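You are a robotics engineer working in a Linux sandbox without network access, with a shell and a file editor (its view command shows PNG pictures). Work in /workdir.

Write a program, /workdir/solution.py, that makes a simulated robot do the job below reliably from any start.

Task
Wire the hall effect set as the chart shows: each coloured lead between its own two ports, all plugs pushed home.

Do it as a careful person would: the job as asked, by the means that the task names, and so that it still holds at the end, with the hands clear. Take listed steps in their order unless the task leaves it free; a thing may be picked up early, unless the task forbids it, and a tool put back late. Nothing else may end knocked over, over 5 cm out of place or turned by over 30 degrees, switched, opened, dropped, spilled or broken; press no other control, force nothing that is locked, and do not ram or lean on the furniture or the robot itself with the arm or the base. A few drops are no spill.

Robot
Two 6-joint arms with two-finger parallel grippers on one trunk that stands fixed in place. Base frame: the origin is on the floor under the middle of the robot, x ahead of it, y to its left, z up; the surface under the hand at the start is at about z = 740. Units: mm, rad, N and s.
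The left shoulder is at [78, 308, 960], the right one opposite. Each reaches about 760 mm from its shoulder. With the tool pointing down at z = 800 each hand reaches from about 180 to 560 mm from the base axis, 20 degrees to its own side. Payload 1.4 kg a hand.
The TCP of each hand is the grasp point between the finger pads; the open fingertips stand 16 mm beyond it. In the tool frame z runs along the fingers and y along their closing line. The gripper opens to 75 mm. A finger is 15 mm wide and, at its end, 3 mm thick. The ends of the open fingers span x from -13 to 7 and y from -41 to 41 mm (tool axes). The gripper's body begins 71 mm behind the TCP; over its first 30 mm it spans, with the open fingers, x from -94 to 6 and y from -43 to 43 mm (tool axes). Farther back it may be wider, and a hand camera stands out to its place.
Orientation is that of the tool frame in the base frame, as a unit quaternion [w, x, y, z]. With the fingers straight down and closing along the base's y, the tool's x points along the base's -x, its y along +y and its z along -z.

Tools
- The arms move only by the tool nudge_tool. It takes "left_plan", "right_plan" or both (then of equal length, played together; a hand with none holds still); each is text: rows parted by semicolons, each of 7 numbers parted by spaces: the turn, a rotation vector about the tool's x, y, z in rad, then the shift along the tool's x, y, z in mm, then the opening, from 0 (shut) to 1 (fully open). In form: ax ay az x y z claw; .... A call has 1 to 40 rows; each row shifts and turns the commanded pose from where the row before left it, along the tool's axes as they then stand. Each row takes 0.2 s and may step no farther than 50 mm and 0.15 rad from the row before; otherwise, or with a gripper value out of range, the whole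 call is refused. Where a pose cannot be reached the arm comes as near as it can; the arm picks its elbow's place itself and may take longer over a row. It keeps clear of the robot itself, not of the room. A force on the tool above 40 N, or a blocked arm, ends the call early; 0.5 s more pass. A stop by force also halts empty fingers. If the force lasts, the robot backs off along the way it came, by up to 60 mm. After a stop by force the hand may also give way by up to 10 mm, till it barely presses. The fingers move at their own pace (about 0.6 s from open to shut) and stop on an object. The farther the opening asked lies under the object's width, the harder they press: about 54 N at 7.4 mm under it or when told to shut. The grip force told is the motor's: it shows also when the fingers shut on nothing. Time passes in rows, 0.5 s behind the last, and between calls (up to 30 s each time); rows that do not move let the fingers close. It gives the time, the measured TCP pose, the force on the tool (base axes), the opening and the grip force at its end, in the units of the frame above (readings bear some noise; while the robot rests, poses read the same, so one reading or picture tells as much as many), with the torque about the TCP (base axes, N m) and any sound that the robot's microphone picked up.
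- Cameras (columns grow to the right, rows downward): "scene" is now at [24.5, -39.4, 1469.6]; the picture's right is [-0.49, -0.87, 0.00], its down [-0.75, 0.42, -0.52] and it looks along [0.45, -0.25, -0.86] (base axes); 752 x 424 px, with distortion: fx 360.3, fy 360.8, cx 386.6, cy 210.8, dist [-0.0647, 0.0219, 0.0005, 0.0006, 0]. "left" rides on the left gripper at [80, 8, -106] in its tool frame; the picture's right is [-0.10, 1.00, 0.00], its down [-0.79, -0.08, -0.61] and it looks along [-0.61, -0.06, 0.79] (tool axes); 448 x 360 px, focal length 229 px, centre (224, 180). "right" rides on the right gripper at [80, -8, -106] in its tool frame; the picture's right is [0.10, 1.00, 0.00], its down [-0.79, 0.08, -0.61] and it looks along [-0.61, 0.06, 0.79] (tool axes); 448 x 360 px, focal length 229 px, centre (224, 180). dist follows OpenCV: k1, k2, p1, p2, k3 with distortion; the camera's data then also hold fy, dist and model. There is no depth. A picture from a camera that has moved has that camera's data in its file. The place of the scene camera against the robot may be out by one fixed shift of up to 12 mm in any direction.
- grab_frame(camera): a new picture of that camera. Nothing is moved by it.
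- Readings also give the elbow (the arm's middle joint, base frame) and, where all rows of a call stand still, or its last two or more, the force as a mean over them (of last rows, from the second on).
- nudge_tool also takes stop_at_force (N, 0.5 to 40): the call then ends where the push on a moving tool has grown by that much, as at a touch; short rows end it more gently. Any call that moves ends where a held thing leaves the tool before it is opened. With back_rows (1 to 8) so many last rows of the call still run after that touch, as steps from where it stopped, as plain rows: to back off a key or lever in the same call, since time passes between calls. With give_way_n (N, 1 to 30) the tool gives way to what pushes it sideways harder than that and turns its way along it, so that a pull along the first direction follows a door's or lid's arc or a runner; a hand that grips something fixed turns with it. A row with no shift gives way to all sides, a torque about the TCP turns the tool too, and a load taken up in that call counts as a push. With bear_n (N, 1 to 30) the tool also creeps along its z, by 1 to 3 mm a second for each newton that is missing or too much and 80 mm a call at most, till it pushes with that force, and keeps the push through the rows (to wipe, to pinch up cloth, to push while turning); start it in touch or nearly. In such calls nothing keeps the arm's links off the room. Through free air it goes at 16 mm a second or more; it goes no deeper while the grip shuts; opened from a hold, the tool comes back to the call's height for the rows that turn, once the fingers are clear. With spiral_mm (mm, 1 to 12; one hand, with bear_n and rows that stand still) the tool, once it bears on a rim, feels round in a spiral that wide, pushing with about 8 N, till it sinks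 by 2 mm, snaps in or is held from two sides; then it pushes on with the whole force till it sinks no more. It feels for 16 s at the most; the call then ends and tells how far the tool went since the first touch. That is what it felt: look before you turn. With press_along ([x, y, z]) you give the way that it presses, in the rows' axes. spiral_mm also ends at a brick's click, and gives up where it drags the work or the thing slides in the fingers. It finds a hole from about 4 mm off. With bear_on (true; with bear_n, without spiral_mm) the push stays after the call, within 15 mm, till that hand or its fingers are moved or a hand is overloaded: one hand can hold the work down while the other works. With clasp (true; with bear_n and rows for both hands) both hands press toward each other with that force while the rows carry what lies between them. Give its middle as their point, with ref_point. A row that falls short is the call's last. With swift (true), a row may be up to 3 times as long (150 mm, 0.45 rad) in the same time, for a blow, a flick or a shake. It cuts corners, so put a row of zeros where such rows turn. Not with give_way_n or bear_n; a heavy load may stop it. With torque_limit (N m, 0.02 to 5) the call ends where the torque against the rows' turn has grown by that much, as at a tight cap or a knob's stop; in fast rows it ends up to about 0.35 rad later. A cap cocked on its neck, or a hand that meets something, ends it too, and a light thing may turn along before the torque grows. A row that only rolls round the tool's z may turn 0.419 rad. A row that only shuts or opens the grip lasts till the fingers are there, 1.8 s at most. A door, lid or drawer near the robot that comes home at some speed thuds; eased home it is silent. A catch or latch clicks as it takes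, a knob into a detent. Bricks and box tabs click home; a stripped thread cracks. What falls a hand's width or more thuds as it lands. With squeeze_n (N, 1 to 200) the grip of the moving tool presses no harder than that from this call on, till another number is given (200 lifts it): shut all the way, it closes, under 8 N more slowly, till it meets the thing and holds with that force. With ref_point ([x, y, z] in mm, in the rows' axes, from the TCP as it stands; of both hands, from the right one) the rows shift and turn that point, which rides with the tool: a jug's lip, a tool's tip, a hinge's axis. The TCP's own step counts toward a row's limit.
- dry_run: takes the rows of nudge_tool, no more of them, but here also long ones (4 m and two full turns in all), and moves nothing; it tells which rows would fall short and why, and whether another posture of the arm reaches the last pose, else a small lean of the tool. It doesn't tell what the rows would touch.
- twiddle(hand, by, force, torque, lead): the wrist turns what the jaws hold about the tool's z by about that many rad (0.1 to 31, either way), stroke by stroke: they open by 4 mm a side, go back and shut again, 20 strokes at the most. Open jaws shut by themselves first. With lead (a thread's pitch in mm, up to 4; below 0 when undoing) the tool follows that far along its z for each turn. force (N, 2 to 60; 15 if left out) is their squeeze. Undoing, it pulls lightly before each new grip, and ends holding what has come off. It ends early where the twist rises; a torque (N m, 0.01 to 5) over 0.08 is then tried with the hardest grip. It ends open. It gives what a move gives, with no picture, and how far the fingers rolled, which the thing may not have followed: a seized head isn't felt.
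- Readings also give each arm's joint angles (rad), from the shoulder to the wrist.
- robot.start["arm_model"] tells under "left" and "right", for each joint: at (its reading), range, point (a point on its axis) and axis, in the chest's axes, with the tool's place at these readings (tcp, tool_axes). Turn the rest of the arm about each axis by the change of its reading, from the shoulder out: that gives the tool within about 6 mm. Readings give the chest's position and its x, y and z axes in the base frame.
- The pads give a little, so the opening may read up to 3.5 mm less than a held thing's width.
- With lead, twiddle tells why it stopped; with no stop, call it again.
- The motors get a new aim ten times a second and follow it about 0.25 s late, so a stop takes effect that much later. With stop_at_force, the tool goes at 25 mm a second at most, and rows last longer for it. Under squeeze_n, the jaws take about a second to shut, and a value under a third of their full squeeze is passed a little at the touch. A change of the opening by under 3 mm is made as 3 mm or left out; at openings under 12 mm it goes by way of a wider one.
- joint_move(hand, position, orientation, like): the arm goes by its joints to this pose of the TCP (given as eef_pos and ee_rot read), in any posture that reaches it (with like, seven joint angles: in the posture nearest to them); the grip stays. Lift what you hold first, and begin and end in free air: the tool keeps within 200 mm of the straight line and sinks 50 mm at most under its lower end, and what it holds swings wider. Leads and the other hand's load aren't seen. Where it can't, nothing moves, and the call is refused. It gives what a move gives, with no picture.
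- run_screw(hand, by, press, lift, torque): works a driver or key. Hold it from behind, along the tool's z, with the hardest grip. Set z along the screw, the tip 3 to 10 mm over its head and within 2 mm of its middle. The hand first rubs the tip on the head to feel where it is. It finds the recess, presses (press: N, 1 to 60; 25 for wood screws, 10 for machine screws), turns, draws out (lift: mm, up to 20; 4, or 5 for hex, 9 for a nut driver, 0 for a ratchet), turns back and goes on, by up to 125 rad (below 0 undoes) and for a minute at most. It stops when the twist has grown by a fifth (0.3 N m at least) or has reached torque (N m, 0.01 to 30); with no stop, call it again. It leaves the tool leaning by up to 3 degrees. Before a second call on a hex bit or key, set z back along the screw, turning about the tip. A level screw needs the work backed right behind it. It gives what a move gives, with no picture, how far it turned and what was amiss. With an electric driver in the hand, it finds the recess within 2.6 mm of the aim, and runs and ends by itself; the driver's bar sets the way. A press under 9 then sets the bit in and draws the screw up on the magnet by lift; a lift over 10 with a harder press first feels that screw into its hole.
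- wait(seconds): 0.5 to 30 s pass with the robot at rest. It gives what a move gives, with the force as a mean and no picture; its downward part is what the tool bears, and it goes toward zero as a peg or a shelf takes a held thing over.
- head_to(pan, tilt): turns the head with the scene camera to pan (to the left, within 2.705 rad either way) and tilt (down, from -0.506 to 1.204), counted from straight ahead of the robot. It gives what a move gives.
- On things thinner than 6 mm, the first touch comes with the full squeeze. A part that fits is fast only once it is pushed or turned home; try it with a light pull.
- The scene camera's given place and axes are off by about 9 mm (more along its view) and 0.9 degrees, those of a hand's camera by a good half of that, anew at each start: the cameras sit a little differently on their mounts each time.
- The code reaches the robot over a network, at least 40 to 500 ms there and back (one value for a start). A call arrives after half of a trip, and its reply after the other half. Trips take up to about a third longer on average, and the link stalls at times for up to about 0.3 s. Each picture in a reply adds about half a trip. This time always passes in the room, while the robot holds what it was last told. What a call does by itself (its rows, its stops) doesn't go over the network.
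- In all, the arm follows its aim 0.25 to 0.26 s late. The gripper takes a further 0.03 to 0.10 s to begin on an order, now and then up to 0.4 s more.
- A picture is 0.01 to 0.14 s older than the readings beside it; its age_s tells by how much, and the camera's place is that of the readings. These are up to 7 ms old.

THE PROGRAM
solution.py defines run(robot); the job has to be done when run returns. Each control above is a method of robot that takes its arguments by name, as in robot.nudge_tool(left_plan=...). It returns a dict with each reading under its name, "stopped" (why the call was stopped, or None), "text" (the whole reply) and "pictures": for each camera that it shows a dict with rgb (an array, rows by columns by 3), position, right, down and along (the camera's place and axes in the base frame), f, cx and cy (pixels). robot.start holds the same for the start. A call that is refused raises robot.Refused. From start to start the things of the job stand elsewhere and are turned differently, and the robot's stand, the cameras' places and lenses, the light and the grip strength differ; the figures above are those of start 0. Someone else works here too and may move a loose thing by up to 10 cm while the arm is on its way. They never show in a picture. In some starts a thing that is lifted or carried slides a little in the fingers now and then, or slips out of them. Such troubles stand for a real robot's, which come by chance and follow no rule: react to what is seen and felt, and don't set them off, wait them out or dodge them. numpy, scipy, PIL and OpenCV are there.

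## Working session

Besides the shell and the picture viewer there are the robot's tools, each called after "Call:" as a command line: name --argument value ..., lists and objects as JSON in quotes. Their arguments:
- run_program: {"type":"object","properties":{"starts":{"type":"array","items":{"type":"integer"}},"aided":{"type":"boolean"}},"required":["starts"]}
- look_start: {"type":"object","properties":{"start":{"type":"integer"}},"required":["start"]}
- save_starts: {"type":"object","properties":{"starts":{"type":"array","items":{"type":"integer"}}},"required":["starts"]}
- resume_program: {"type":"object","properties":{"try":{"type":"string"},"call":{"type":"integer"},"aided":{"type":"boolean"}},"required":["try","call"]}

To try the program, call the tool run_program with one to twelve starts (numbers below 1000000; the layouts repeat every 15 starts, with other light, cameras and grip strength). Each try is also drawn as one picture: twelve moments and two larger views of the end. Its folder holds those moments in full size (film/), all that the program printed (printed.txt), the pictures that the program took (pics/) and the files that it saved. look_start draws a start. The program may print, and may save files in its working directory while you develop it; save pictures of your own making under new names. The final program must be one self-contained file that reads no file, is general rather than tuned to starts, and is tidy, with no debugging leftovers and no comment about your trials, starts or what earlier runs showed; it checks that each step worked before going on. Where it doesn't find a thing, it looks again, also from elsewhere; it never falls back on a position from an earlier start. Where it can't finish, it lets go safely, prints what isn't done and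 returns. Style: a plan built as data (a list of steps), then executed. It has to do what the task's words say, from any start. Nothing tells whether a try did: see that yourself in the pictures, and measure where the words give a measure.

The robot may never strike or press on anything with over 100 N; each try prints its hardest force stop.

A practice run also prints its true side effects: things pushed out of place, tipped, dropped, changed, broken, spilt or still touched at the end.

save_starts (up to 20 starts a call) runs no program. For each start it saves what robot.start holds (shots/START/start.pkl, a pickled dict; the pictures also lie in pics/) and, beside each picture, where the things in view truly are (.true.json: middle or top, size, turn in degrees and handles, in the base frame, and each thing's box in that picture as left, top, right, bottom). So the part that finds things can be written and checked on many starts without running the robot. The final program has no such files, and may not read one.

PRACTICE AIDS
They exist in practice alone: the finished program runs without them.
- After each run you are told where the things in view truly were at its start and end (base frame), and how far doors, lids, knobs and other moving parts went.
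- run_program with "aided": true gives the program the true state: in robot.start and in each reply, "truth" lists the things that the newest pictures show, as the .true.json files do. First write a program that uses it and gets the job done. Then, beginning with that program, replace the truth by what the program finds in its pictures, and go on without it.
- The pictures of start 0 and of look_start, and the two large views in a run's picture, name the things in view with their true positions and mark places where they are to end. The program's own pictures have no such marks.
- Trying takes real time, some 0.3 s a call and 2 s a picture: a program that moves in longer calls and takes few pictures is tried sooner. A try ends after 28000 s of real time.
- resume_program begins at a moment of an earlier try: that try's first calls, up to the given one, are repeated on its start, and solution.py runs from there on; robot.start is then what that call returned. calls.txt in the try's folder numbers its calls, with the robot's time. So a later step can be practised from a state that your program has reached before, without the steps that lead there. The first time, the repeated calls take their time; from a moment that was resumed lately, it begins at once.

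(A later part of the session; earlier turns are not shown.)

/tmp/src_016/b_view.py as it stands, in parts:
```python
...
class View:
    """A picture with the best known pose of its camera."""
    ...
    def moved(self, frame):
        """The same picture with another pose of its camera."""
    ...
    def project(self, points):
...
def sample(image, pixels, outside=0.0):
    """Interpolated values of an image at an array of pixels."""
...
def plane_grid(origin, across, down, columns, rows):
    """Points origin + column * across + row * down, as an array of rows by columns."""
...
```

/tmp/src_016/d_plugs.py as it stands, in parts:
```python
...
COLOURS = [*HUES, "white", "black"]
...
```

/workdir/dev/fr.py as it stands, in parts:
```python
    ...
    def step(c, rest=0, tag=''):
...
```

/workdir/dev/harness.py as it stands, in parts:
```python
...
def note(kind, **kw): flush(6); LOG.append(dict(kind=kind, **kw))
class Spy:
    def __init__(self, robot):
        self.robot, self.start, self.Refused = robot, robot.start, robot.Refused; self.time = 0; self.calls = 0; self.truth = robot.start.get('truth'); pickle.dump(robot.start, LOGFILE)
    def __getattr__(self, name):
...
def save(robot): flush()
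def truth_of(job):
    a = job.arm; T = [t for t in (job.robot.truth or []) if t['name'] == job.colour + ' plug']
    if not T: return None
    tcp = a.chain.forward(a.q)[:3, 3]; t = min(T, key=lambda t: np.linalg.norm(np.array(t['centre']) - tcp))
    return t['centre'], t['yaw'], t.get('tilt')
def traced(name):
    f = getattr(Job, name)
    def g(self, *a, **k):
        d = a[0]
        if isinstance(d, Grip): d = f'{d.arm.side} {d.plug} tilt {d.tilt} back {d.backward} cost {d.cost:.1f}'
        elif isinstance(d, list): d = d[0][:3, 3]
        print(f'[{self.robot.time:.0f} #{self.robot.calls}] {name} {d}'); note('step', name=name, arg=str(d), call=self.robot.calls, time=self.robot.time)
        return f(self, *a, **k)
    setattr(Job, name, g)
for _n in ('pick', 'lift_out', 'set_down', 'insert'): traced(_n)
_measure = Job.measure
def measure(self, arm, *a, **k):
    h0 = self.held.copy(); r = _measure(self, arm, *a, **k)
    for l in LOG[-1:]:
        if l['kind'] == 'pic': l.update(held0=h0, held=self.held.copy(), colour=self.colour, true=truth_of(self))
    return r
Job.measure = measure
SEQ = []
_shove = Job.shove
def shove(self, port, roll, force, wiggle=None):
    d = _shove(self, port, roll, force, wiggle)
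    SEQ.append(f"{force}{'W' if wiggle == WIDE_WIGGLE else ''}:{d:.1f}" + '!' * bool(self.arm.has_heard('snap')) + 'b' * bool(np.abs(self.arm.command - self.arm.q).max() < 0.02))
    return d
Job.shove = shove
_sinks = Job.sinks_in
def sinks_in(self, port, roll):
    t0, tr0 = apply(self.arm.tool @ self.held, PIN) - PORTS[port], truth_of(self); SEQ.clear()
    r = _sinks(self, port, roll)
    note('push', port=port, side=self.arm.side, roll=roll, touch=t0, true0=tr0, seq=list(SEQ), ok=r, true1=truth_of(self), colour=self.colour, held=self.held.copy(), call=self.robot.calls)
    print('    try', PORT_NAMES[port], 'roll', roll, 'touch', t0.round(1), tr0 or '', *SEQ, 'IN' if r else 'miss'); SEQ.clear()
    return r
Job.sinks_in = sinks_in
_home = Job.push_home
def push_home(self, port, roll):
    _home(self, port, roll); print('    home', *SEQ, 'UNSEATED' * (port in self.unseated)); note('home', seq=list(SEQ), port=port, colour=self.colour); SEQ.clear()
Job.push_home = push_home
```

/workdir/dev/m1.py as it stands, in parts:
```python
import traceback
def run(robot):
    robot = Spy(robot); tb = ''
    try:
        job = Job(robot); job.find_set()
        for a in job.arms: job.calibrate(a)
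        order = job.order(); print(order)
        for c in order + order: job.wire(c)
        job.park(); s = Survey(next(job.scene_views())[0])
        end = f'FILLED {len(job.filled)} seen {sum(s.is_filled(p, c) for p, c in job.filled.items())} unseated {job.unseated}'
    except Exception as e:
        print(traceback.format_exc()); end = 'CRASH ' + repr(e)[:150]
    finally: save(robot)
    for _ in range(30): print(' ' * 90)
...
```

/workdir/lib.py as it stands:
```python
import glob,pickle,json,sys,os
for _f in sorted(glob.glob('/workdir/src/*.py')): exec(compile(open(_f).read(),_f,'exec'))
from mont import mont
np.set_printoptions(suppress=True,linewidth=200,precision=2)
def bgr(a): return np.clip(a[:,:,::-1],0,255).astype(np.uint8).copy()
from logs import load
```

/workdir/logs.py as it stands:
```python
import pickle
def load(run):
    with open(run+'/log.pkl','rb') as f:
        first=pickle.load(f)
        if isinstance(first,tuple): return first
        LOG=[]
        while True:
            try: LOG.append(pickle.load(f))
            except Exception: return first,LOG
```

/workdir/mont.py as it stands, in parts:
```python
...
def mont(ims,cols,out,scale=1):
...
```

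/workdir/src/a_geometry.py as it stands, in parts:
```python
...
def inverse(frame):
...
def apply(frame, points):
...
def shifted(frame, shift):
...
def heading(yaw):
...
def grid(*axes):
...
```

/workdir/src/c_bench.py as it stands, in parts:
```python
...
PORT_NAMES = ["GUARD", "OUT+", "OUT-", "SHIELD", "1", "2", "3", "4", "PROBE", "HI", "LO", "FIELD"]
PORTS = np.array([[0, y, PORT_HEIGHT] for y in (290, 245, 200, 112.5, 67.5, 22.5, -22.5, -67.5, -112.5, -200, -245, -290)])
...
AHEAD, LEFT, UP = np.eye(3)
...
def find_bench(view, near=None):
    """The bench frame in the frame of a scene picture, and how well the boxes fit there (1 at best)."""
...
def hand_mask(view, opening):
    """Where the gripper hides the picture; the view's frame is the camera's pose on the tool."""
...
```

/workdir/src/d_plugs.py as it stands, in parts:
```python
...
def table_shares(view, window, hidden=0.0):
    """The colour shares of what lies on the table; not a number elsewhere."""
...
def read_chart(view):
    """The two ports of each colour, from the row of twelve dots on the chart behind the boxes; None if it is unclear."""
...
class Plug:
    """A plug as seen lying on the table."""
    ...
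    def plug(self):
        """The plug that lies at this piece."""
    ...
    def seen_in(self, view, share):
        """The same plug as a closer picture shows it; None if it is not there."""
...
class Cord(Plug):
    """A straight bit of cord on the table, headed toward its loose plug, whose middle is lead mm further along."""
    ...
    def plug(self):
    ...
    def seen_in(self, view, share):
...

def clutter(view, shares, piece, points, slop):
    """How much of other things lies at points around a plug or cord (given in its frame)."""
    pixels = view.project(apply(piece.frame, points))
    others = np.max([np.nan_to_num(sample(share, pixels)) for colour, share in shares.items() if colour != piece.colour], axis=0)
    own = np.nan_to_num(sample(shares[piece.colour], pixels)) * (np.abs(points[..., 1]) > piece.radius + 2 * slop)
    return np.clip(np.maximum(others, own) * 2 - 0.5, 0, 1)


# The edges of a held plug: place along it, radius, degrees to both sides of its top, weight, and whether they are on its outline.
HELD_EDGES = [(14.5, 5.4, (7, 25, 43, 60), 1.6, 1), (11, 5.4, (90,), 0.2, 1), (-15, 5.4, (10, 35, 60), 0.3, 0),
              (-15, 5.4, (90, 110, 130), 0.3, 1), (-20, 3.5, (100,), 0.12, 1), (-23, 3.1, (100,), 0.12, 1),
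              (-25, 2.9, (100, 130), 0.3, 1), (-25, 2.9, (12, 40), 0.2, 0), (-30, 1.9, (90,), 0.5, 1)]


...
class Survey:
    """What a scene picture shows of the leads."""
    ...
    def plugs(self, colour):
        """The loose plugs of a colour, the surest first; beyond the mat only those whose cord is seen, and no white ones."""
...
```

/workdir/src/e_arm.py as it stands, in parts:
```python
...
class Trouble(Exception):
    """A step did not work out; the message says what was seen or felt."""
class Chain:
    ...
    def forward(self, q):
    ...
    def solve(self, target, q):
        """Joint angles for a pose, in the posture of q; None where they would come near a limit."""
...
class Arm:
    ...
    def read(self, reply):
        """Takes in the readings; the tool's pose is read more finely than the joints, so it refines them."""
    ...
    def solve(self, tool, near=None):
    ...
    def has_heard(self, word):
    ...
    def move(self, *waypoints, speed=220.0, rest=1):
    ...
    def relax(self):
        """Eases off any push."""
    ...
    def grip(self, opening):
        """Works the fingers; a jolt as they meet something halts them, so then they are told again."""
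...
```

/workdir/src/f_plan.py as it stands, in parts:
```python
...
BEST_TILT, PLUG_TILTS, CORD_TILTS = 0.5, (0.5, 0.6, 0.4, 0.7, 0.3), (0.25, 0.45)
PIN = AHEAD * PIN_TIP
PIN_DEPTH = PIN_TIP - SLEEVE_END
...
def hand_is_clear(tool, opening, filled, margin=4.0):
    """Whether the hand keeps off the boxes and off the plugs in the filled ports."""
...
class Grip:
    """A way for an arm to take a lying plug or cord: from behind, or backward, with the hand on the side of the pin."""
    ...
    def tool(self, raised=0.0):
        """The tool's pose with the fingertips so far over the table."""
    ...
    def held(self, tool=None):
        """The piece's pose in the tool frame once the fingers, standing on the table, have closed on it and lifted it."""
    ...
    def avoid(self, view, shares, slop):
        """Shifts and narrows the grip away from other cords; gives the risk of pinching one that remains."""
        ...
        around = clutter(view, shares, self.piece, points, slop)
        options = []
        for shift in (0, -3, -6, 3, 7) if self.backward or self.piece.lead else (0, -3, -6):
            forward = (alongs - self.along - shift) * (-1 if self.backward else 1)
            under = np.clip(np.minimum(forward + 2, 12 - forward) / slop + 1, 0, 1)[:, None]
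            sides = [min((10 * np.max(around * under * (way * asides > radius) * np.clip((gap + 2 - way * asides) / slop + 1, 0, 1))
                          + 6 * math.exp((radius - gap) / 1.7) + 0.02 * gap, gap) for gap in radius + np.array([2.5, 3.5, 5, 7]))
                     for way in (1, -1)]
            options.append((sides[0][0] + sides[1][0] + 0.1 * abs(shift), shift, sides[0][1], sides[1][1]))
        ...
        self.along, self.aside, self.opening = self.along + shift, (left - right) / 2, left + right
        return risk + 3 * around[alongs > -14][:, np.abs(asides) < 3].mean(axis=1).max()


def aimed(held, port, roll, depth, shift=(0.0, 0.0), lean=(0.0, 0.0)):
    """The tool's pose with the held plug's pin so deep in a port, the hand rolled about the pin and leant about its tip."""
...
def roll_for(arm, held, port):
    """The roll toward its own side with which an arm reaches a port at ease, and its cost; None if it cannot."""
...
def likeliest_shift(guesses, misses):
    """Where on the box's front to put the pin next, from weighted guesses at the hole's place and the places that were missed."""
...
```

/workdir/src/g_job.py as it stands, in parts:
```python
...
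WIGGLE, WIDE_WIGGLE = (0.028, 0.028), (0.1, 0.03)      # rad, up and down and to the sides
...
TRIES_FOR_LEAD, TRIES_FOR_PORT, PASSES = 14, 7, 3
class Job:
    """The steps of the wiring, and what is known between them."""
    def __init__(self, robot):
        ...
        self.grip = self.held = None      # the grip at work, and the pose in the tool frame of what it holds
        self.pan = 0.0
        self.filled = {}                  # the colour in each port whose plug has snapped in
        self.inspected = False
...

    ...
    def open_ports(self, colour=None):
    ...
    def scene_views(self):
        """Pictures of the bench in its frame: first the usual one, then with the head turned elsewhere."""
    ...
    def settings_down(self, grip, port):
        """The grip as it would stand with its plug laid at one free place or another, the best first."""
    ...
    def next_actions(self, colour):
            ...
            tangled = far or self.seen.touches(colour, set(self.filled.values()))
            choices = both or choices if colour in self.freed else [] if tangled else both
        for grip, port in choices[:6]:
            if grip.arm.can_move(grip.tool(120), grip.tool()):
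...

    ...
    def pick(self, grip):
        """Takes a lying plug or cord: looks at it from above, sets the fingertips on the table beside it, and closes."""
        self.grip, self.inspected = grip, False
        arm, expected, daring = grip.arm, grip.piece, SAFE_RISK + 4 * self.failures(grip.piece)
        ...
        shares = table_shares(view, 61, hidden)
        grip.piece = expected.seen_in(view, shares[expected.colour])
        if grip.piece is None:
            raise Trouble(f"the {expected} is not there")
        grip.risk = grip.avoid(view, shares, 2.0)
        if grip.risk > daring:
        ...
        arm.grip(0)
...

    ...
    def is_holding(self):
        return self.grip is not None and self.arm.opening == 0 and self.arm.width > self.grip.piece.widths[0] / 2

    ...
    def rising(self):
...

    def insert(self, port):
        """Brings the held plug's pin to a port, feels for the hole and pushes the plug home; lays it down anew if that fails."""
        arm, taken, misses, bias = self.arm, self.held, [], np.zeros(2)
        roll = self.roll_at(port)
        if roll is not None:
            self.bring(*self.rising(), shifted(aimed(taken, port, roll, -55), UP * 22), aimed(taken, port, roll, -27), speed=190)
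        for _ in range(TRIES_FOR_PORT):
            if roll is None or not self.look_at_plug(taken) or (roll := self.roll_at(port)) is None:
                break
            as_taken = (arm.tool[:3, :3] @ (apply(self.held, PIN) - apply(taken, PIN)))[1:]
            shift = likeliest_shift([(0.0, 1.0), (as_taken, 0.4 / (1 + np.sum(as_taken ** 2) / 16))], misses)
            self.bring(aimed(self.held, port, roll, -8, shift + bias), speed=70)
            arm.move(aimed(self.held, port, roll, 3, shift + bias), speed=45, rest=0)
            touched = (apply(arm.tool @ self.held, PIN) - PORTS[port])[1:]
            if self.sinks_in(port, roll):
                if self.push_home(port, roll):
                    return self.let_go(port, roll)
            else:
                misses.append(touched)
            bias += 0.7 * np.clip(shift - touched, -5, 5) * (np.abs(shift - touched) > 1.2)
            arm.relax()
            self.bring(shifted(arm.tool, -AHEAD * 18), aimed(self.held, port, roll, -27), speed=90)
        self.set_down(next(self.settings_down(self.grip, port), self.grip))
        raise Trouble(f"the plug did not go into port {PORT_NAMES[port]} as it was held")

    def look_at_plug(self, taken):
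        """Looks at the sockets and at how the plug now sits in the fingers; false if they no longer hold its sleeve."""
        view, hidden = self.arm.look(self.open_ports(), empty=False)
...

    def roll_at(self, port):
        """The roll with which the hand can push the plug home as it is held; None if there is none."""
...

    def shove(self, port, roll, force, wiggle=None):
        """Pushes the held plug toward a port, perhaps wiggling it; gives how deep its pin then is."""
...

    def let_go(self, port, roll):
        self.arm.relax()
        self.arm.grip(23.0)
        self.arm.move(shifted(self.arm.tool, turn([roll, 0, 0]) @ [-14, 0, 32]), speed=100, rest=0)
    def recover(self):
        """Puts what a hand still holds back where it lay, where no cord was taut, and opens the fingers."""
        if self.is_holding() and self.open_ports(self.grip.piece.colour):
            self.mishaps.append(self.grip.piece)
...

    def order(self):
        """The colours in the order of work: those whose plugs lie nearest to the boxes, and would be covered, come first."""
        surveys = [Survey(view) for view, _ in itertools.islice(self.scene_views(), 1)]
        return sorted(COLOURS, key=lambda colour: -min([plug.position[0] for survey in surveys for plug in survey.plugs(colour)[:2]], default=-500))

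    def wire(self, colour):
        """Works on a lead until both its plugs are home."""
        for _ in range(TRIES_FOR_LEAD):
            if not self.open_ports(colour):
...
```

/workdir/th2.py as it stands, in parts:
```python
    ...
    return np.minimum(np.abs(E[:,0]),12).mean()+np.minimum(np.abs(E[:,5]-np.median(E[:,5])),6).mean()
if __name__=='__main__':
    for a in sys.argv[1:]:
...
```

```bash
cd /workdir && python3 - <<'E'
p='src/f_plan.py'; s=open(p).read()
s=s.replace('''    options = []
    for roll in (0.0, 0.2, 0.4, 0.55):
        joints = arm.solve(aimed(held, port, -arm.outward * roll, PIN_DEPTH + 6))
        if joints is not None and joints[2] > 0.75:
''','''    options = []
    if not (0.24 < held[2, 0] < 0.74 and hand_is_clear(aimed(held, port, 0, PIN_DEPTH), 11, [], 0.0)):
        return None
    for roll in (0.0, 0.2, 0.4, 0.55):
        joints = arm.solve(aimed(held, port, -arm.outward * roll, PIN_DEPTH + 6))
        if joints is not None and joints[2] > 0.75:
''')
open(p,'w').write(s)
p='src/g_job.py'; s=open(p).read()
a=s.index("    def roll_at(self"); b=s.index("    def shove(self")
s=s[:a]+s[b:]
a=s.index("    def insert(self"); b=s.index("    def look_at_plug(self")
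s=s[:a]+'''    def insert(self, port):
        """Brings the held plug's pin to a port, feels for the hole and pushes the plug home; lays it down anew if that fails."""
        arm, taken, misses, bias = self.arm, self.held, [], np.zeros(2)
        reach = roll_for(arm, taken, port)
        if reach:
            before = aimed(taken, port, reach[0], -27)
            self.bring(*self.rising(), shifted(before, [-28, 0, 22]), before, speed=190)
        for _ in range(TRIES_FOR_PORT):
            reach = reach and self.look_at_plug(taken) and roll_for(arm, self.held, port)
            if not reach:
                break
            roll, as_taken = reach[0], (arm.tool[:3, :3] @ (apply(self.held, PIN) - apply(taken, PIN)))[1:]
            shift = likeliest_shift([(0.0, 1.0), (as_taken, 0.4 / (1 + np.sum(as_taken ** 2) / 16))], misses)
            self.bring(aimed(self.held, port, roll, -8, shift + bias), speed=70)
            arm.move(aimed(self.held, port, roll, 3, shift + bias), speed=45, rest=0)
            touched = (apply(arm.tool @ self.held, PIN) - PORTS[port])[1:]
            if not self.sinks_in(port, roll):
                misses.append(touched)
            elif self.push_home(port, roll):
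                return self.let_go(roll)
            bias += 0.7 * np.clip(shift - touched, -5, 5) * (np.abs(shift - touched) > 1.2)
            arm.relax()
            self.bring(shifted(arm.tool, -AHEAD * 18), aimed(self.held, port, roll, -27), speed=90)
        self.set_down(next(self.settings_down(self.grip, port), self.grip))
        raise Trouble(f"the plug did not go into port {PORT_NAMES[port]} as it was held")

'''+s[b:]
s=s.replace('''    def let_go(self, port, roll):
        self.arm.relax()
''','''    def let_go(self, roll):
        self.held = None
        self.arm.relax()
''')
s=s.replace("return self.grip is not None and self.arm.opening == 0 and","return self.held is not None and self.arm.opening == 0 and")
s=s.replace("if self.is_holding() and self.open_ports(self.grip.piece.colour):","if self.is_holding():")
s=s.replace('''        grip.piece = expected.seen_in(view, shares[expected.colour])
        if grip.piece is None:
            raise Trouble(f"the {expected} is not there")
        grip.risk''','''        seen = expected.seen_in(view, shares[expected.colour])
        if seen is None:
            raise Trouble(f"the {expected} is not there")
        grip.piece = seen
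        grip.risk''')
s=s.replace("self.grip, self.inspected = grip, False","self.grip, self.held, self.inspected = grip, None, False")
s=s.replace('''            choices = both or choices if colour in self.freed else [] if tangled else both
''','''            choices = (both or choices) if colour in self.freed else ([] if tangled else both)
''')
open(p,'w').write(s)
E
cat > tr.py <<'E'
# tr.py RUN : close-up risk of every pick, and lift-out errors
from lib import *
import re
for t in PLUG_TILTS:
  out=[]
  for sh in (0,3,6,-3):
    g=Grip(None,Plug('red',[0,0,5.5],0),t); g.along+=sh
    out.append(next(m for m in np.arange(10,-12,-0.5) if hand_is_clear(aimed(g.held(),5,0,PIN_DEPTH),11,[],m)))
  print('tilt',t,'clear',out)
E=[]
for run in sorted(glob.glob('runs/'+sys.argv[1]+'_*')):
    st,LOG=load(run); step=None; out=[]
    for l in LOG:
        if l['kind']=='step': step=l
        if l['kind']=='move' and step and l['rest']: E.append((np.linalg.norm(l['err'][:3]),step['name'],run[-2:],step['call']))
        if l['kind']=='pic' and 'frame' in l and step and step['name']=='pick' and l['width']>20:
            m=re.match(r'(\w+) (\w+) plug at (-?\d+), (-?\d+), turned (-?\d+) tilt ([\d.]+) back (\w+) cost ([\d.]+)',step['arg'])
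            e=Plug(m[2],[int(m[3]),int(m[4]),5.5],math.radians(int(m[5])))
            v=View(l['pic'],l['frame']); hid=hand_mask(v.moved(l['mount']),l['width']); sh=table_shares(v,61,hid)
            s=e.seen_in(v,sh[e.colour])
            if s is None: out.append(f"#{step['call']}:{m[2][:3]}:NONE"); continue
            r=Grip(None,s,float(m[6]),m[7]=='True').avoid(v,sh,2.0)
            out.append(f"#{step['call']}:{m[2][:3]}:{r:.1f}/{m[8]}" if r>2 or float(m[8])>5 else '.')
    print(run[-7:],*out)
print([(round(float(a),1),*b) for a,*b in sorted(E)[-14:]])
E
python3 tr.py 016
```

```text
tilt 0.5 clear [np.float64(6.0), np.float64(3.0), np.float64(1.5), np.float64(9.0)]
tilt 0.6 clear [np.float64(8.5), np.float64(5.5), np.float64(3.0), np.float64(10.0)]
tilt 0.4 clear [np.float64(5.0), np.float64(2.0), np.float64(-0.5), np.float64(8.0)]
tilt 0.7 clear [np.float64(10.0), np.float64(8.5), np.float64(5.5), np.float64(10.0)]
tilt 0.3 clear [np.float64(4.5), np.float64(1.5), np.float64(-1.5), np.float64(7.5)]
start10 #47:blu:11.8/2.2 #80:blu:13.2/14.1 . . #172:red:7.0/1.3 #196:red:3.1/0.9 . #245:gre:15.0/13.1 #305:gre:19.7/13.0 . #398:yel:3.5/3.0 #459:whi:11.5/1.3 #465:whi:11.8/6.3 #471:whi:11.3/12.1 #477:whi:11.4/16.3 #483:whi:10.8/21.3 #489:whi:11.3/26.3 #495:whi:10.9/31.3 #501:whi:11.1/36.3 #507:whi:11.1/41.3 #513:whi:11.0/46.3 #519:whi:10.9/51.3 #525:whi:11.0/56.3 #531:whi:11.5/61.3 #537:whi:11.0/66.3 #543:whi:11.3/71.3 #549:whi:11.3/76.4
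start11 #46:whi:4.6/0.8 #61:whi:3.8/0.8 . . . . #190:red:4.3/1.0 #213:bla:11.3/10.5 . . #357:blu:14.1/1.9 . #406:gre:2.1/3.9
_start2 . . #79:bla:0.7/7.3 #84:bla:0.7/12.3 #89:bla:0.7/17.3 #94:bla:0.7/22.3 #99:bla:0.7/27.3 #128:whi:11.6/8.8 #152:whi:3.6/1.1 #177:red:2.3/0.9 . . #257:yel:11.9/3.7 #280:gre:4.3/0.9 #312:blu:8.4/1.0 #338:blu:11.5/5.6 #348:blu:11.7/3.0 #417:gre:1.2/6.3 #422:gre:2.2/11.3 #427:gre:1.6/16.3 #432:gre:2.2/21.3 #437:gre:1.8/26.3 #443:gre:0.8/31.3
_start3 #46:red:3.5/1.0 #72:red:5.7/0.9 . . . . . #218:yel:4.3/0.8 #240:yel:3.0/0.8 #263:whi:20.7/5.7 #274:whi:2.3/2.3 #310:whi:7.5/3.9 #334:blu:7.8/1.0 .
_start4 . #71:gre:4.6/3.1 . . #144:red:2.1/1.4 #206:red:2.3/1.5 #266:red:3.1/1.6 #288:red:5.4/4.4 . #328:blu:2.8/1.7 . #381:whi:10.4/0.8 #405:whi:6.2/0.8 #436:yel:6.8/8.2 #498:yel:3.1/1.0 #526:yel:8.4/1.8 #542:yel:2.2/1.6
_start5 #46:red:2.8/1.9 #68:red:2.1/2.9 . . #143:whi:4.8/3.4 . #241:whi:8.2/1.0 . #306:gre:8.9/0.7 . #353:blu:3.8/0.7 #379:blu:3.4/5.4 #410:yel:5.1/1.2 .
_start6 #47:gre:4.2/2.5 #75:gre:3.1/1.0 #104:whi:7.6/1.1 #134:whi:13.7/8.6 . . #218:red:7.7/11.7 . #271:yel:11.5/11.5 #288:yel:10.9/0.9 #316:yel:4.5/0.9 #339:blu:11.7/2.3 #379:blu:11.6/3.4
_start7 . . #97:gre:3.5/2.3 #122:gre:19.0/5.6 #159:bla:11.0/1.4 . #212:whi:14.7/1.5 . #265:red:4.0/3.0 #291:red:13.1/9.7 . #378:blu:11.7/1.5 #412:blu:14.8/7.9 #422:blu:20.8/10.7
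_start8 #46:red:8.6/0.8 . . #124:blu:6.1/1.8 . #180:blu:2.1/0.9 . #218:gre:3.7/2.3 #234:gre:9.1/3.4 #258:gre:4.8/2.2 #281:whi:22.7/11.7 #293:whi:12.6/14.3 #312:whi:8.6/0.7 #352:whi:21.3/21.4 #422:yel:15.0/6.7 #440:yel:4.5/4.1 . #473:yel:0.9/8.5
_start9 #46:whi:4.3/1.1 #68:whi:7.0/0.8 . #117:red:6.4/3.1 #152:blu:6.2/2.6 #176:blu:11.7/16.0 #236:blu:2.5/3.2 #297:blu:3.8/5.3 #313:blu:14.1/3.5 #373:blu:17.2/14.3 #439:blu:2.0/15.6 #527:gre:9.5/2.0 #553:gre:12.1/4.3 #613:gre:9.9/3.4 . . #727:yel:2.2/4.1 .
[(10.1, 'insert', 't5', 128), (10.4, 'insert', 't8', 481), (10.4, 'lift_out', 't3', 342), (11.3, 'lift_out', 't3', 282), (11.3, 'pick', 't2', 99), (11.4, 'lift_out', 't5', 151), (12.6, 'set_down', 't8', 303), (12.7, 'pick', '11', 406), (12.8, 'insert', 't9', 537), (16.2, 'pick', 't9', 696), (19.0, 'set_down', 't9', 365), (41.5, 'set_down', 't9', 431), (66.9, 'insert', 't2', 356), (70.0, 'insert', 't2', 356)]
```

```bash
cd /workdir && cat > tr2.py <<'E'
# tr2.py run:call ... : rectified close-up and clutter map of a pick
from lib import *
import re
ims=[];cache={}
for a in sys.argv[1:]:
    run,call=a.split(':'); run='runs/'+run.replace('_','_start')
    if run not in cache: cache={run:load(run)}
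    st,LOG=cache[run]
    step=next(l for l in LOG if l['kind']=='step' and l['call']==int(call))
    l=next(l for l in LOG if l['kind']=='pic' and 'frame' in l and l['call']>int(call))
    m=re.match(r'(\w+) (\w+) (\w+) at (-?\d+), (-?\d+), turned (-?\d+) tilt ([\d.]+) back (\w+) cost ([\d.]+)',step['arg'])
    e=Plug(m[2],[int(m[4]),int(m[5]),5.5],math.radians(int(m[6]))) if m[3]=='plug' else Cord(m[2],[int(m[4]),int(m[5]),2],math.radians(int(m[6])),1,70)
    v=View(l['pic'],l['frame']); hid=hand_mask(v.moved(l['mount']),l['width']); sh=table_shares(v,61,hid)
    s=e.seen_in(v,sh[e.colour]) or e
    g=Grip(None,s,float(m[7]),m[8]=='True'); r=g.avoid(v,sh,2.0)
    al,asd=np.arange(40,-40,-1/3),np.arange(26,-26,-1/3); pts=grid(al,asd,[2.5-s.position[2]]).reshape(len(al),len(asd),3)
    im=bgr(sample(v.rgb,v.project(apply(s.frame,pts)))); c=clutter(v,sh,s,pts,2.0)
    im2=im.copy(); im2[...,2]=np.maximum(im2[...,2]*(1-c),c*255); im2[...,0]=np.maximum(im2[...,0]*(1-c),c*255); im2[...,1]=im2[...,1]*(1-c)
    for w in (1,-1):
        y=g.aside+w*g.opening/2; x0=g.along+(-2 if not g.backward else 2); x1=g.along+(12 if not g.backward else -12)
        cv2.line(im2,(int((26-y)*3),int((40-x0)*3)),(int((26-y)*3),int((40-x1)*3)),(0,255,0),1)
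    im=np.hstack([im,im2]); cv2.putText(im,f"{a} {r:.1f}",(2,12),0,.42,(0,255,255),1); ims.append(im)
mont(ims,5,'v/a.png')
E
python3 tr2.py 016_10:47 016_10:172 016_10:305 016_10:459 016_8:46 016_8:312 016_7:378 016_7:159 016_7:212 016_4:381 016_2:257 016_2:312 016_2:348 016_6:271 016_6:288 016_6:339 016_11:357 016_11:46 016_9:313 016_9:373
```

```text
(no output)
```

View /workdir/v/a.png

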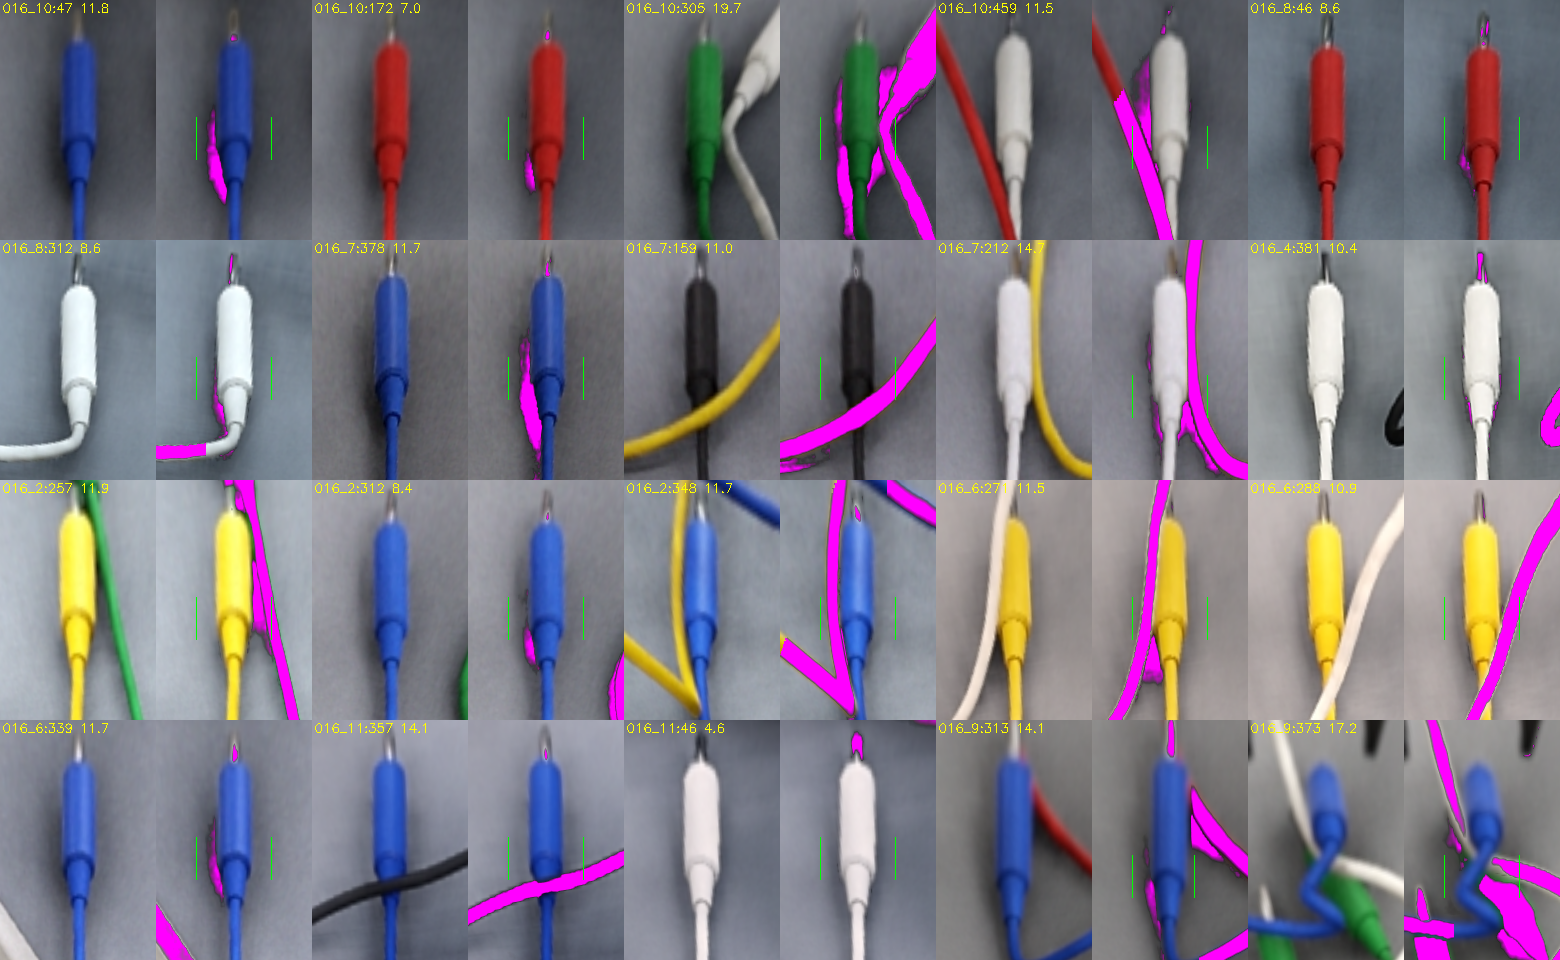

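```bash
cd /workdir && python3 - <<'E'
p='src/d_plugs.py'; s=open(p).read()
a=s.index("def clutter("); b=s.index("# The edges of a held plug")
s=s[:a]+'''def clutter(view, shares, piece, points, slop):
    """How much of other things lies at a grid of points around a plug or cord (given in its frame); its shadow does not count."""
    pixels = view.project(apply(piece.frame, points))
    seen = {colour: np.nan_to_num(sample(share, pixels)) for colour, share in shares.items()}
    beyond = np.abs(points[..., 1]) - piece.radius
    seen[piece.colour] *= beyond > 2 * slop
    patches, _ = ndimage.label(seen["black"] > 0.6)
    sizes = np.bincount(patches[beyond > 3 * slop], minlength=patches.max() + 1)
    seen["black"] *= (patches > 0) & (sizes[patches] > 10)
    return np.clip(np.max(list(seen.values()), axis=0) * 2 - 0.5, 0, 1)


'''+s[b:]
open(p,'w').write(s)
p='src/f_plan.py'; s=open(p).read()
s=s.replace("around[alongs > -14][:,","around[np.abs(alongs) < 14][:,")
open(p,'w').write(s)
E
sed -i 's/out.append(next(m for/out.append(float(next(m for/; s/11,\[\],m)))/11,[],m))))/' tr.py; python3 tr.py 016 | tail -11 | head -10
```

```text
start10 . #80:blu:10.7/14.1 . . . . . #245:gre:10.7/13.1 #305:gre:10.7/13.0 . . #459:whi:10.7/1.3 #465:whi:10.7/6.3 #471:whi:10.7/12.1 #477:whi:10.7/16.3 #483:whi:10.7/21.3 #489:whi:10.7/26.3 #495:whi:10.7/31.3 #501:whi:10.7/36.3 #507:whi:10.7/41.3 #513:whi:10.7/46.3 #519:whi:10.7/51.3 #525:whi:10.7/56.3 #531:whi:10.7/61.3 #537:whi:10.7/66.3 #543:whi:10.7/71.3 #549:whi:10.7/76.4
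start11 . . . . . . . #213:bla:10.7/10.5 . . #357:blu:10.7/1.9 . .
_start2 . . #79:bla:0.7/7.3 #84:bla:0.7/12.3 #89:bla:0.7/17.3 #94:bla:0.7/22.3 #99:bla:0.7/27.3 #128:whi:4.9/8.8 . . . . #257:yel:7.5/3.7 . . #338:blu:1.0/5.6 #348:blu:10.7/3.0 #417:gre:1.0/6.3 #422:gre:1.2/11.3 #427:gre:1.2/16.3 #432:gre:1.2/21.3 #437:gre:1.2/26.3 #443:gre:0.7/31.3
_start3 . . . . . . . . . #263:whi:20.7/5.7 . . . .
_start4 . . . . . . . #288:red:5.4/4.4 . . . . . #436:yel:3.7/8.2 . #526:yel:6.9/1.8 .
_start5 . . . . . . . . . . . #379:blu:1.9/5.4 . .
_start6 . . . #134:whi:10.7/8.6 . . #218:red:0.7/11.7 . #271:yel:10.7/11.5 #288:yel:10.7/0.9 . . #379:blu:10.7/3.4
_start7 . . . #122:gre:9.7/5.6 #159:bla:10.9/1.4 . #212:whi:10.7/1.5 . . #291:red:11.3/9.7 . . #412:blu:10.7/7.9 #422:blu:20.7/10.7
_start8 . . . . . . . . . . #281:whi:11.3/11.7 #293:whi:4.0/14.3 . #352:whi:20.7/21.4 #422:yel:13.1/6.7 . . #473:yel:0.7/8.5
_start9 . . . . . #176:blu:10.0/16.0 . #297:blu:0.7/5.3 . #373:blu:14.4/14.3 #439:blu:0.8/15.6 . #553:gre:10.7/4.3 . . . . .
```

```bash
cd /workdir && python3 - <<'E'
p='src/g_job.py'; s=open(p).read()
s=s.replace('''    def order(self):
        """The colours in the order of work: those whose plugs lie nearest to the boxes, and would be covered, come first."""
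        surveys = [Survey(view) for view, _ in itertools.islice(self.scene_views(), 1)]
        return sorted(COLOURS, key=lambda colour: -min([plug.position[0] for survey in surveys for plug in survey.plugs(colour)[:2]], default=-500))

    def wire(self, colour):
        """Works on a lead until both its plugs are home."""
''','''    def choose_order(self):
        """Orders the leads: those whose plugs lie nearest to the boxes, and would be covered by the others, come first."""
        for view, _ in itertools.islice(self.scene_views(), 1):
            survey = Survey(view)
            self.order.sort(key=lambda colour: -min([plug.position[0] for plug in survey.plugs(colour)[:2]], default=-500))

    def wire(self, rank):
        """Works on a lead until both its plugs are home."""
        colour = self.order[rank]
''')
s=s.replace('''        self.pan = 0.0
''','''        self.pan, self.order = 0.0, list(COLOURS)
''')
s+='''
    def report(self):
        if self.chart is None:
            print("Not done: no lead is wired.")
        for colour in COLOURS if self.chart else []:
            for port in self.open_ports(colour):
                print(f"Not done: the {colour} lead is not plugged into port {PORT_NAMES[port]}.")
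'''
open(p,'w').write(s)
E
cat > src/h_run.py <<'E'


def perform(job, step, *arguments):
    """Carries out a step of the plan, a second time if it fails; gives whether it worked."""
    for _ in range(2):
        try:
            step(*arguments)
            return True
        except (Trouble, job.robot.Refused) as trouble:
            print(f"{step.__name__}: {trouble}")
            with contextlib.suppress(Trouble, job.robot.Refused):
                job.recover()
    return False


def run(robot):
    job = Job(robot)
    preparing = [(job.find_set,), *((job.calibrate, arm) for arm in job.arms), (job.choose_order,)]
    wiring = [*((job.wire, rank) for rank in range(len(COLOURS))), (job.inspect,)]
    for step in preparing + wiring * PASSES:
        if not perform(job, *step) and step in preparing:
            break
    perform(job, job.park)
    job.report()
E
python3 - <<'E'
p='/workdir/dev/harness.py'; s=open(p).read()
a=s.index("def truth_of(job):")
s=s[:a]+'''def truth_of(job):
    a = job.arm; T = [t for t in (job.robot.truth or []) if t['name'] == job.grip.piece.colour + ' plug']
    if not T: return None
    tcp = a.chain.forward(a.q)[:3, 3]; t = min(T, key=lambda t: np.linalg.norm(np.array(t['centre']) - tcp))
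    return t['centre'], t['yaw'], t.get('tilt')
def traced(name):
    f = getattr(Job, name)
    def g(self, *a, **k):
        d = a[0]
        if isinstance(d, Grip): d = f'{d.arm.side} {d.piece} tilt {d.tilt} back {d.backward} cost {d.cost:.1f}' + f' lead {d.piece.lead:.0f} plug {d.piece.plug().position[:2].round()}' * bool(d.piece.lead)
        elif isinstance(d, list): d = d[0][:3, 3]
        print(f'[{self.robot.time:.0f} #{self.robot.calls}] {name} {d}'); note('step', name=name, arg=str(d), call=self.robot.calls, time=self.robot.time)
        r = f(self, *a, **k)
        if name == 'pick' and (self.grip.risk > 2 or self.grip.piece.lead): print(f'    held risk {self.grip.risk:.1f} width {self.arm.width}')
        return r
    setattr(Job, name, g)
for _n in ('pick', 'lift_out', 'set_down', 'draw_out', 'insert'): traced(_n)
FIT = []
_fit = fit_held_plug
def fit_held_plug(view, ground, colour, held):
    r = _fit(view, ground, colour, held); FIT[:] = r; return r
_measure = Job.look_at_plug
def look_at_plug(self, taken):
    r = _measure(self, taken); d = inverse(taken) @ FIT[0]
    for l in LOG[-1:]:
        if l['kind'] == 'pic': l.update(held0=taken.copy(), held=self.held.copy(), colour=self.grip.piece.colour, true=truth_of(self), fit=FIT[1])
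    LOOK[:] = [f'#{self.robot.calls} fit {FIT[1]:.2f} pitch {math.degrees(math.asin(d[2, 0])):.0f} pin {(apply(d, PIN) - PIN).round(1)} sock {len(self.arm.sockets)}']
    if not (r and roll_for(self.arm, self.held, 5 if self.arm.outward > 0 else 6)): print('    look', *LOOK, truth_of(self) or '', self.arm.width)
    return r
Job.look_at_plug = look_at_plug
SEQ, LOOK = [], []
_shove = Job.shove
def shove(self, port, roll, force, wiggle=None):
    d = _shove(self, port, roll, force, wiggle)
    SEQ.append(f"{force}{'W' if wiggle == WIDE_WIGGLE else ''}:{d:.1f}" + '!' * bool(self.arm.has_heard('snap')))
    return d
Job.shove = shove
_sinks = Job.sinks_in
def sinks_in(self, port, roll):
    t0, tr0 = apply(self.arm.tool @ self.held, PIN) - PORTS[port], truth_of(self); SEQ.clear()
    r = _sinks(self, port, roll)
    note('push', port=port, side=self.arm.side, roll=roll, touch=t0, true0=tr0, seq=list(SEQ), ok=r, true1=truth_of(self), colour=self.grip.piece.colour, held=self.held.copy(), call=self.robot.calls)
    print('    try', PORT_NAMES[port], *LOOK, 'roll', abs(roll), 'touch', t0.round(1), tr0 or '', *SEQ, 'IN' if r else 'miss'); SEQ.clear()
    return r
Job.sinks_in = sinks_in
_home = Job.push_home
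def push_home(self, port, roll):
    r = _home(self, port, roll); print('    home', *SEQ, *['UNSEATED'] * (not r)); note('home', seq=list(SEQ), port=port, colour=self.grip.piece.colour); SEQ.clear()
    return r
Job.push_home = push_home
_report = Job.report
def report(self):
    _report(self); self.robot.job = self
    for v, _ in itertools.islice(self.scene_views(), 1): pass
Job.report = report
'''
s=s.replace("self.truth = robot.start.get('truth');","self.job = None; self.truth = robot.start.get('truth');")
open(p,'w').write(s)
open('/workdir/dev/m1.py','w').write('''import traceback
_run = run
def run(robot):
    robot = Spy(robot)
    try:
        _run(robot)
        end = f'FILLED {len(robot.job.filled)} time {robot.time:.0f} calls {robot.calls}'
    except Exception as e:
        print(traceback.format_exc()); end = 'CRASH ' + repr(e)[:150]
    finally: save(robot)
    for _ in range(30): print(' ' * 90)
    print(end)
''')
E
cat > sm.sh <<'E'
#!/bin/bash
# summary of runs: troubles only
for r in runs/$1_*; do echo "== $r: picks $(grep -c '] pick' $r/printed.txt) lifts $(grep -c '] lift_out' $r/printed.txt) draws $(grep -c '] draw_out' $r/printed.txt) tries $(grep -c '  try ' $r/printed.txt) in $(grep -c ' IN$' $r/printed.txt)"; grep -v -E '^\[|^    try|^    held|^    home.*[0-9!b] *$|^ *$' $r/printed.txt | cut -c1-170 | tail -${2:-14}; done
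E
./b.sh m1
cat > tpl.py <<'E'
# tpl.py run call colour filled... : offline planning at a logged moment
from lib import *
import time
def mkjob(run,call):
    st,LOG=load(run)
    class R:
        start=st; Refused=ValueError
        def dry_run(self,**k): return {'text':''}
    job=Job(R()); pics=[l for l in LOG if l['kind']=='pic' and l['cam']=='scene']
    v=View(pics[0]['pic']); job.bench,_=find_bench(v); job.chart=read_chart(v.moved(inverse(job.bench)@v.frame))
    for a in job.arms:
        l=[l for l in LOG if l['kind']=='pic' and l['cam']==a.side and l['call']<=call][-1]
        a.calibration.bench=l['bench0']; a.calibration.errors=l['errors']; a.q=a.parked.copy(); a.command=a.q.copy()
    for l in LOG:
        if l['kind']=='push' and l['call']>call: break
        if l['kind']=='home' and '!' in ' '.join(l['seq']): job.filled[l['port']]=l['colour']
    l=[l for l in pics if l['call']<=call][-1]; v=View(l['pic']); b,_=find_bench(v,job.bench); view=v.moved(inverse(b)@v.frame)
    job.scene_views=lambda: iter([(view,b)])
    return job,view
if __name__=='__main__':
  ims=[]
  for a in sys.argv[1:]:
    run,call,colour=a.split(':'); job,view=mkjob('runs/'+run.replace('_','_start'),int(call)); t=time.time()
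    if len(job.open_ports(colour))==0: print(a,'done'); continue
    try: acts=job.next_actions(colour)
    except Trouble as e: acts=[]; print(e)
    print(a,f'{time.time()-t:.1f}s',job.open_ports(colour),[(f.__name__,f'{g.arm.side} {g.piece} lead {g.piece.lead} tilt {g.tilt} back {g.backward} risk {g.risk:.1f}' if isinstance(g,Grip) else '') for f,g in acts])
    pts=plane_grid(UP*3,-LEFT,-AHEAD,np.arange(-400,400.),np.arange(-30,330.)); im=bgr(sample(view.rgb,view.project(pts)))
    P=lambda p:(int(400-p[1]),int(30-p[0]))
    for pc in job.survey(colour): cv2.circle(im,P(pc.position),2 if pc.lead else 7,(255,0,255),1)
    for k,(f,g) in enumerate(acts):
        if isinstance(g,Grip):
            cv2.arrowedLine(im,P(g.piece.position),P(g.piece.position+heading(g.piece.yaw)*30),(0,255,255) if k else (0,128,255),2,tipLength=.3)
            if k: cv2.circle(im,P(g.piece.plug().position),8,(0,255,255),1)
    cv2.putText(im,a,(2,14),0,.5,(0,255,255),1); ims.append(im)
  mont(ims,2,'v/a.png')
E
python3 tpl.py 016_2:300:green 016_10:459:white 016_11:420:black 016_8:500:red 016_9:760:black 016_6:271:yellow 016_7:422:blue 016_8:352:white
```

```text
built
016_2:300:green 1.1s [0] [('pick', 'right green plug at -132, -312, turned -53 lead 0.0 tilt 0.5 back False risk 0.7'), ('set_down', 'right green plug at -153, 135, turned 0 lead 0.0 tilt 0.5 back False risk 0.7')]
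016_10:459:white 1.2s [8, 11] [('pick', 'left white plug at -85, 48, turned -49 lead 0.0 tilt 0.6 back False risk 0.7'), ('lift_out', ''), ('insert', '')]
no part of the black lead is seen within reach
016_11:420:black 0.3s [2] []
016_8:500:red 0.9s [4] [('pick', 'left red cord at -103, 230, turned 24 lead 70.0 tilt 0.25 back False risk 0.6'), ('draw_out', 'left red cord at -199, 48, turned 0 lead 70.0 tilt 0.25 back False risk 0.6')]
016_9:760:black 1.0s [2] [('pick', 'left black cord at -136, -3, turned -48 lead 100.0 tilt 0.45 back False risk 0.6'), ('draw_out', 'left black cord at -170, 160, turned 0 lead 100.0 tilt 0.45 back False risk 0.6')]
016_6:271:yellow 1.6s [5, 9] [('pick', 'right yellow cord at -183, -260, turned -5 lead 60.0 tilt 0.25 back False risk 0.6'), ('draw_out', 'right yellow cord at -187, -105, turned 0 lead 60.0 tilt 0.25 back False risk 0.6')]
016_7:422:blue 0.9s [10] [('pick', 'right blue plug at -141, -38, turned 50 lead 0.0 tilt 0.5 back False risk 9.3'), ('insert', '')]
016_8:352:white 0.8s [11] [('pick', 'right white cord at -133, 9, turned 44 lead 70.0 tilt 0.25 back False risk 0.7'), ('draw_out', 'right white cord at -202, -285, turned 0 lead 70.0 tilt 0.25 back False risk 0.7')]
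```

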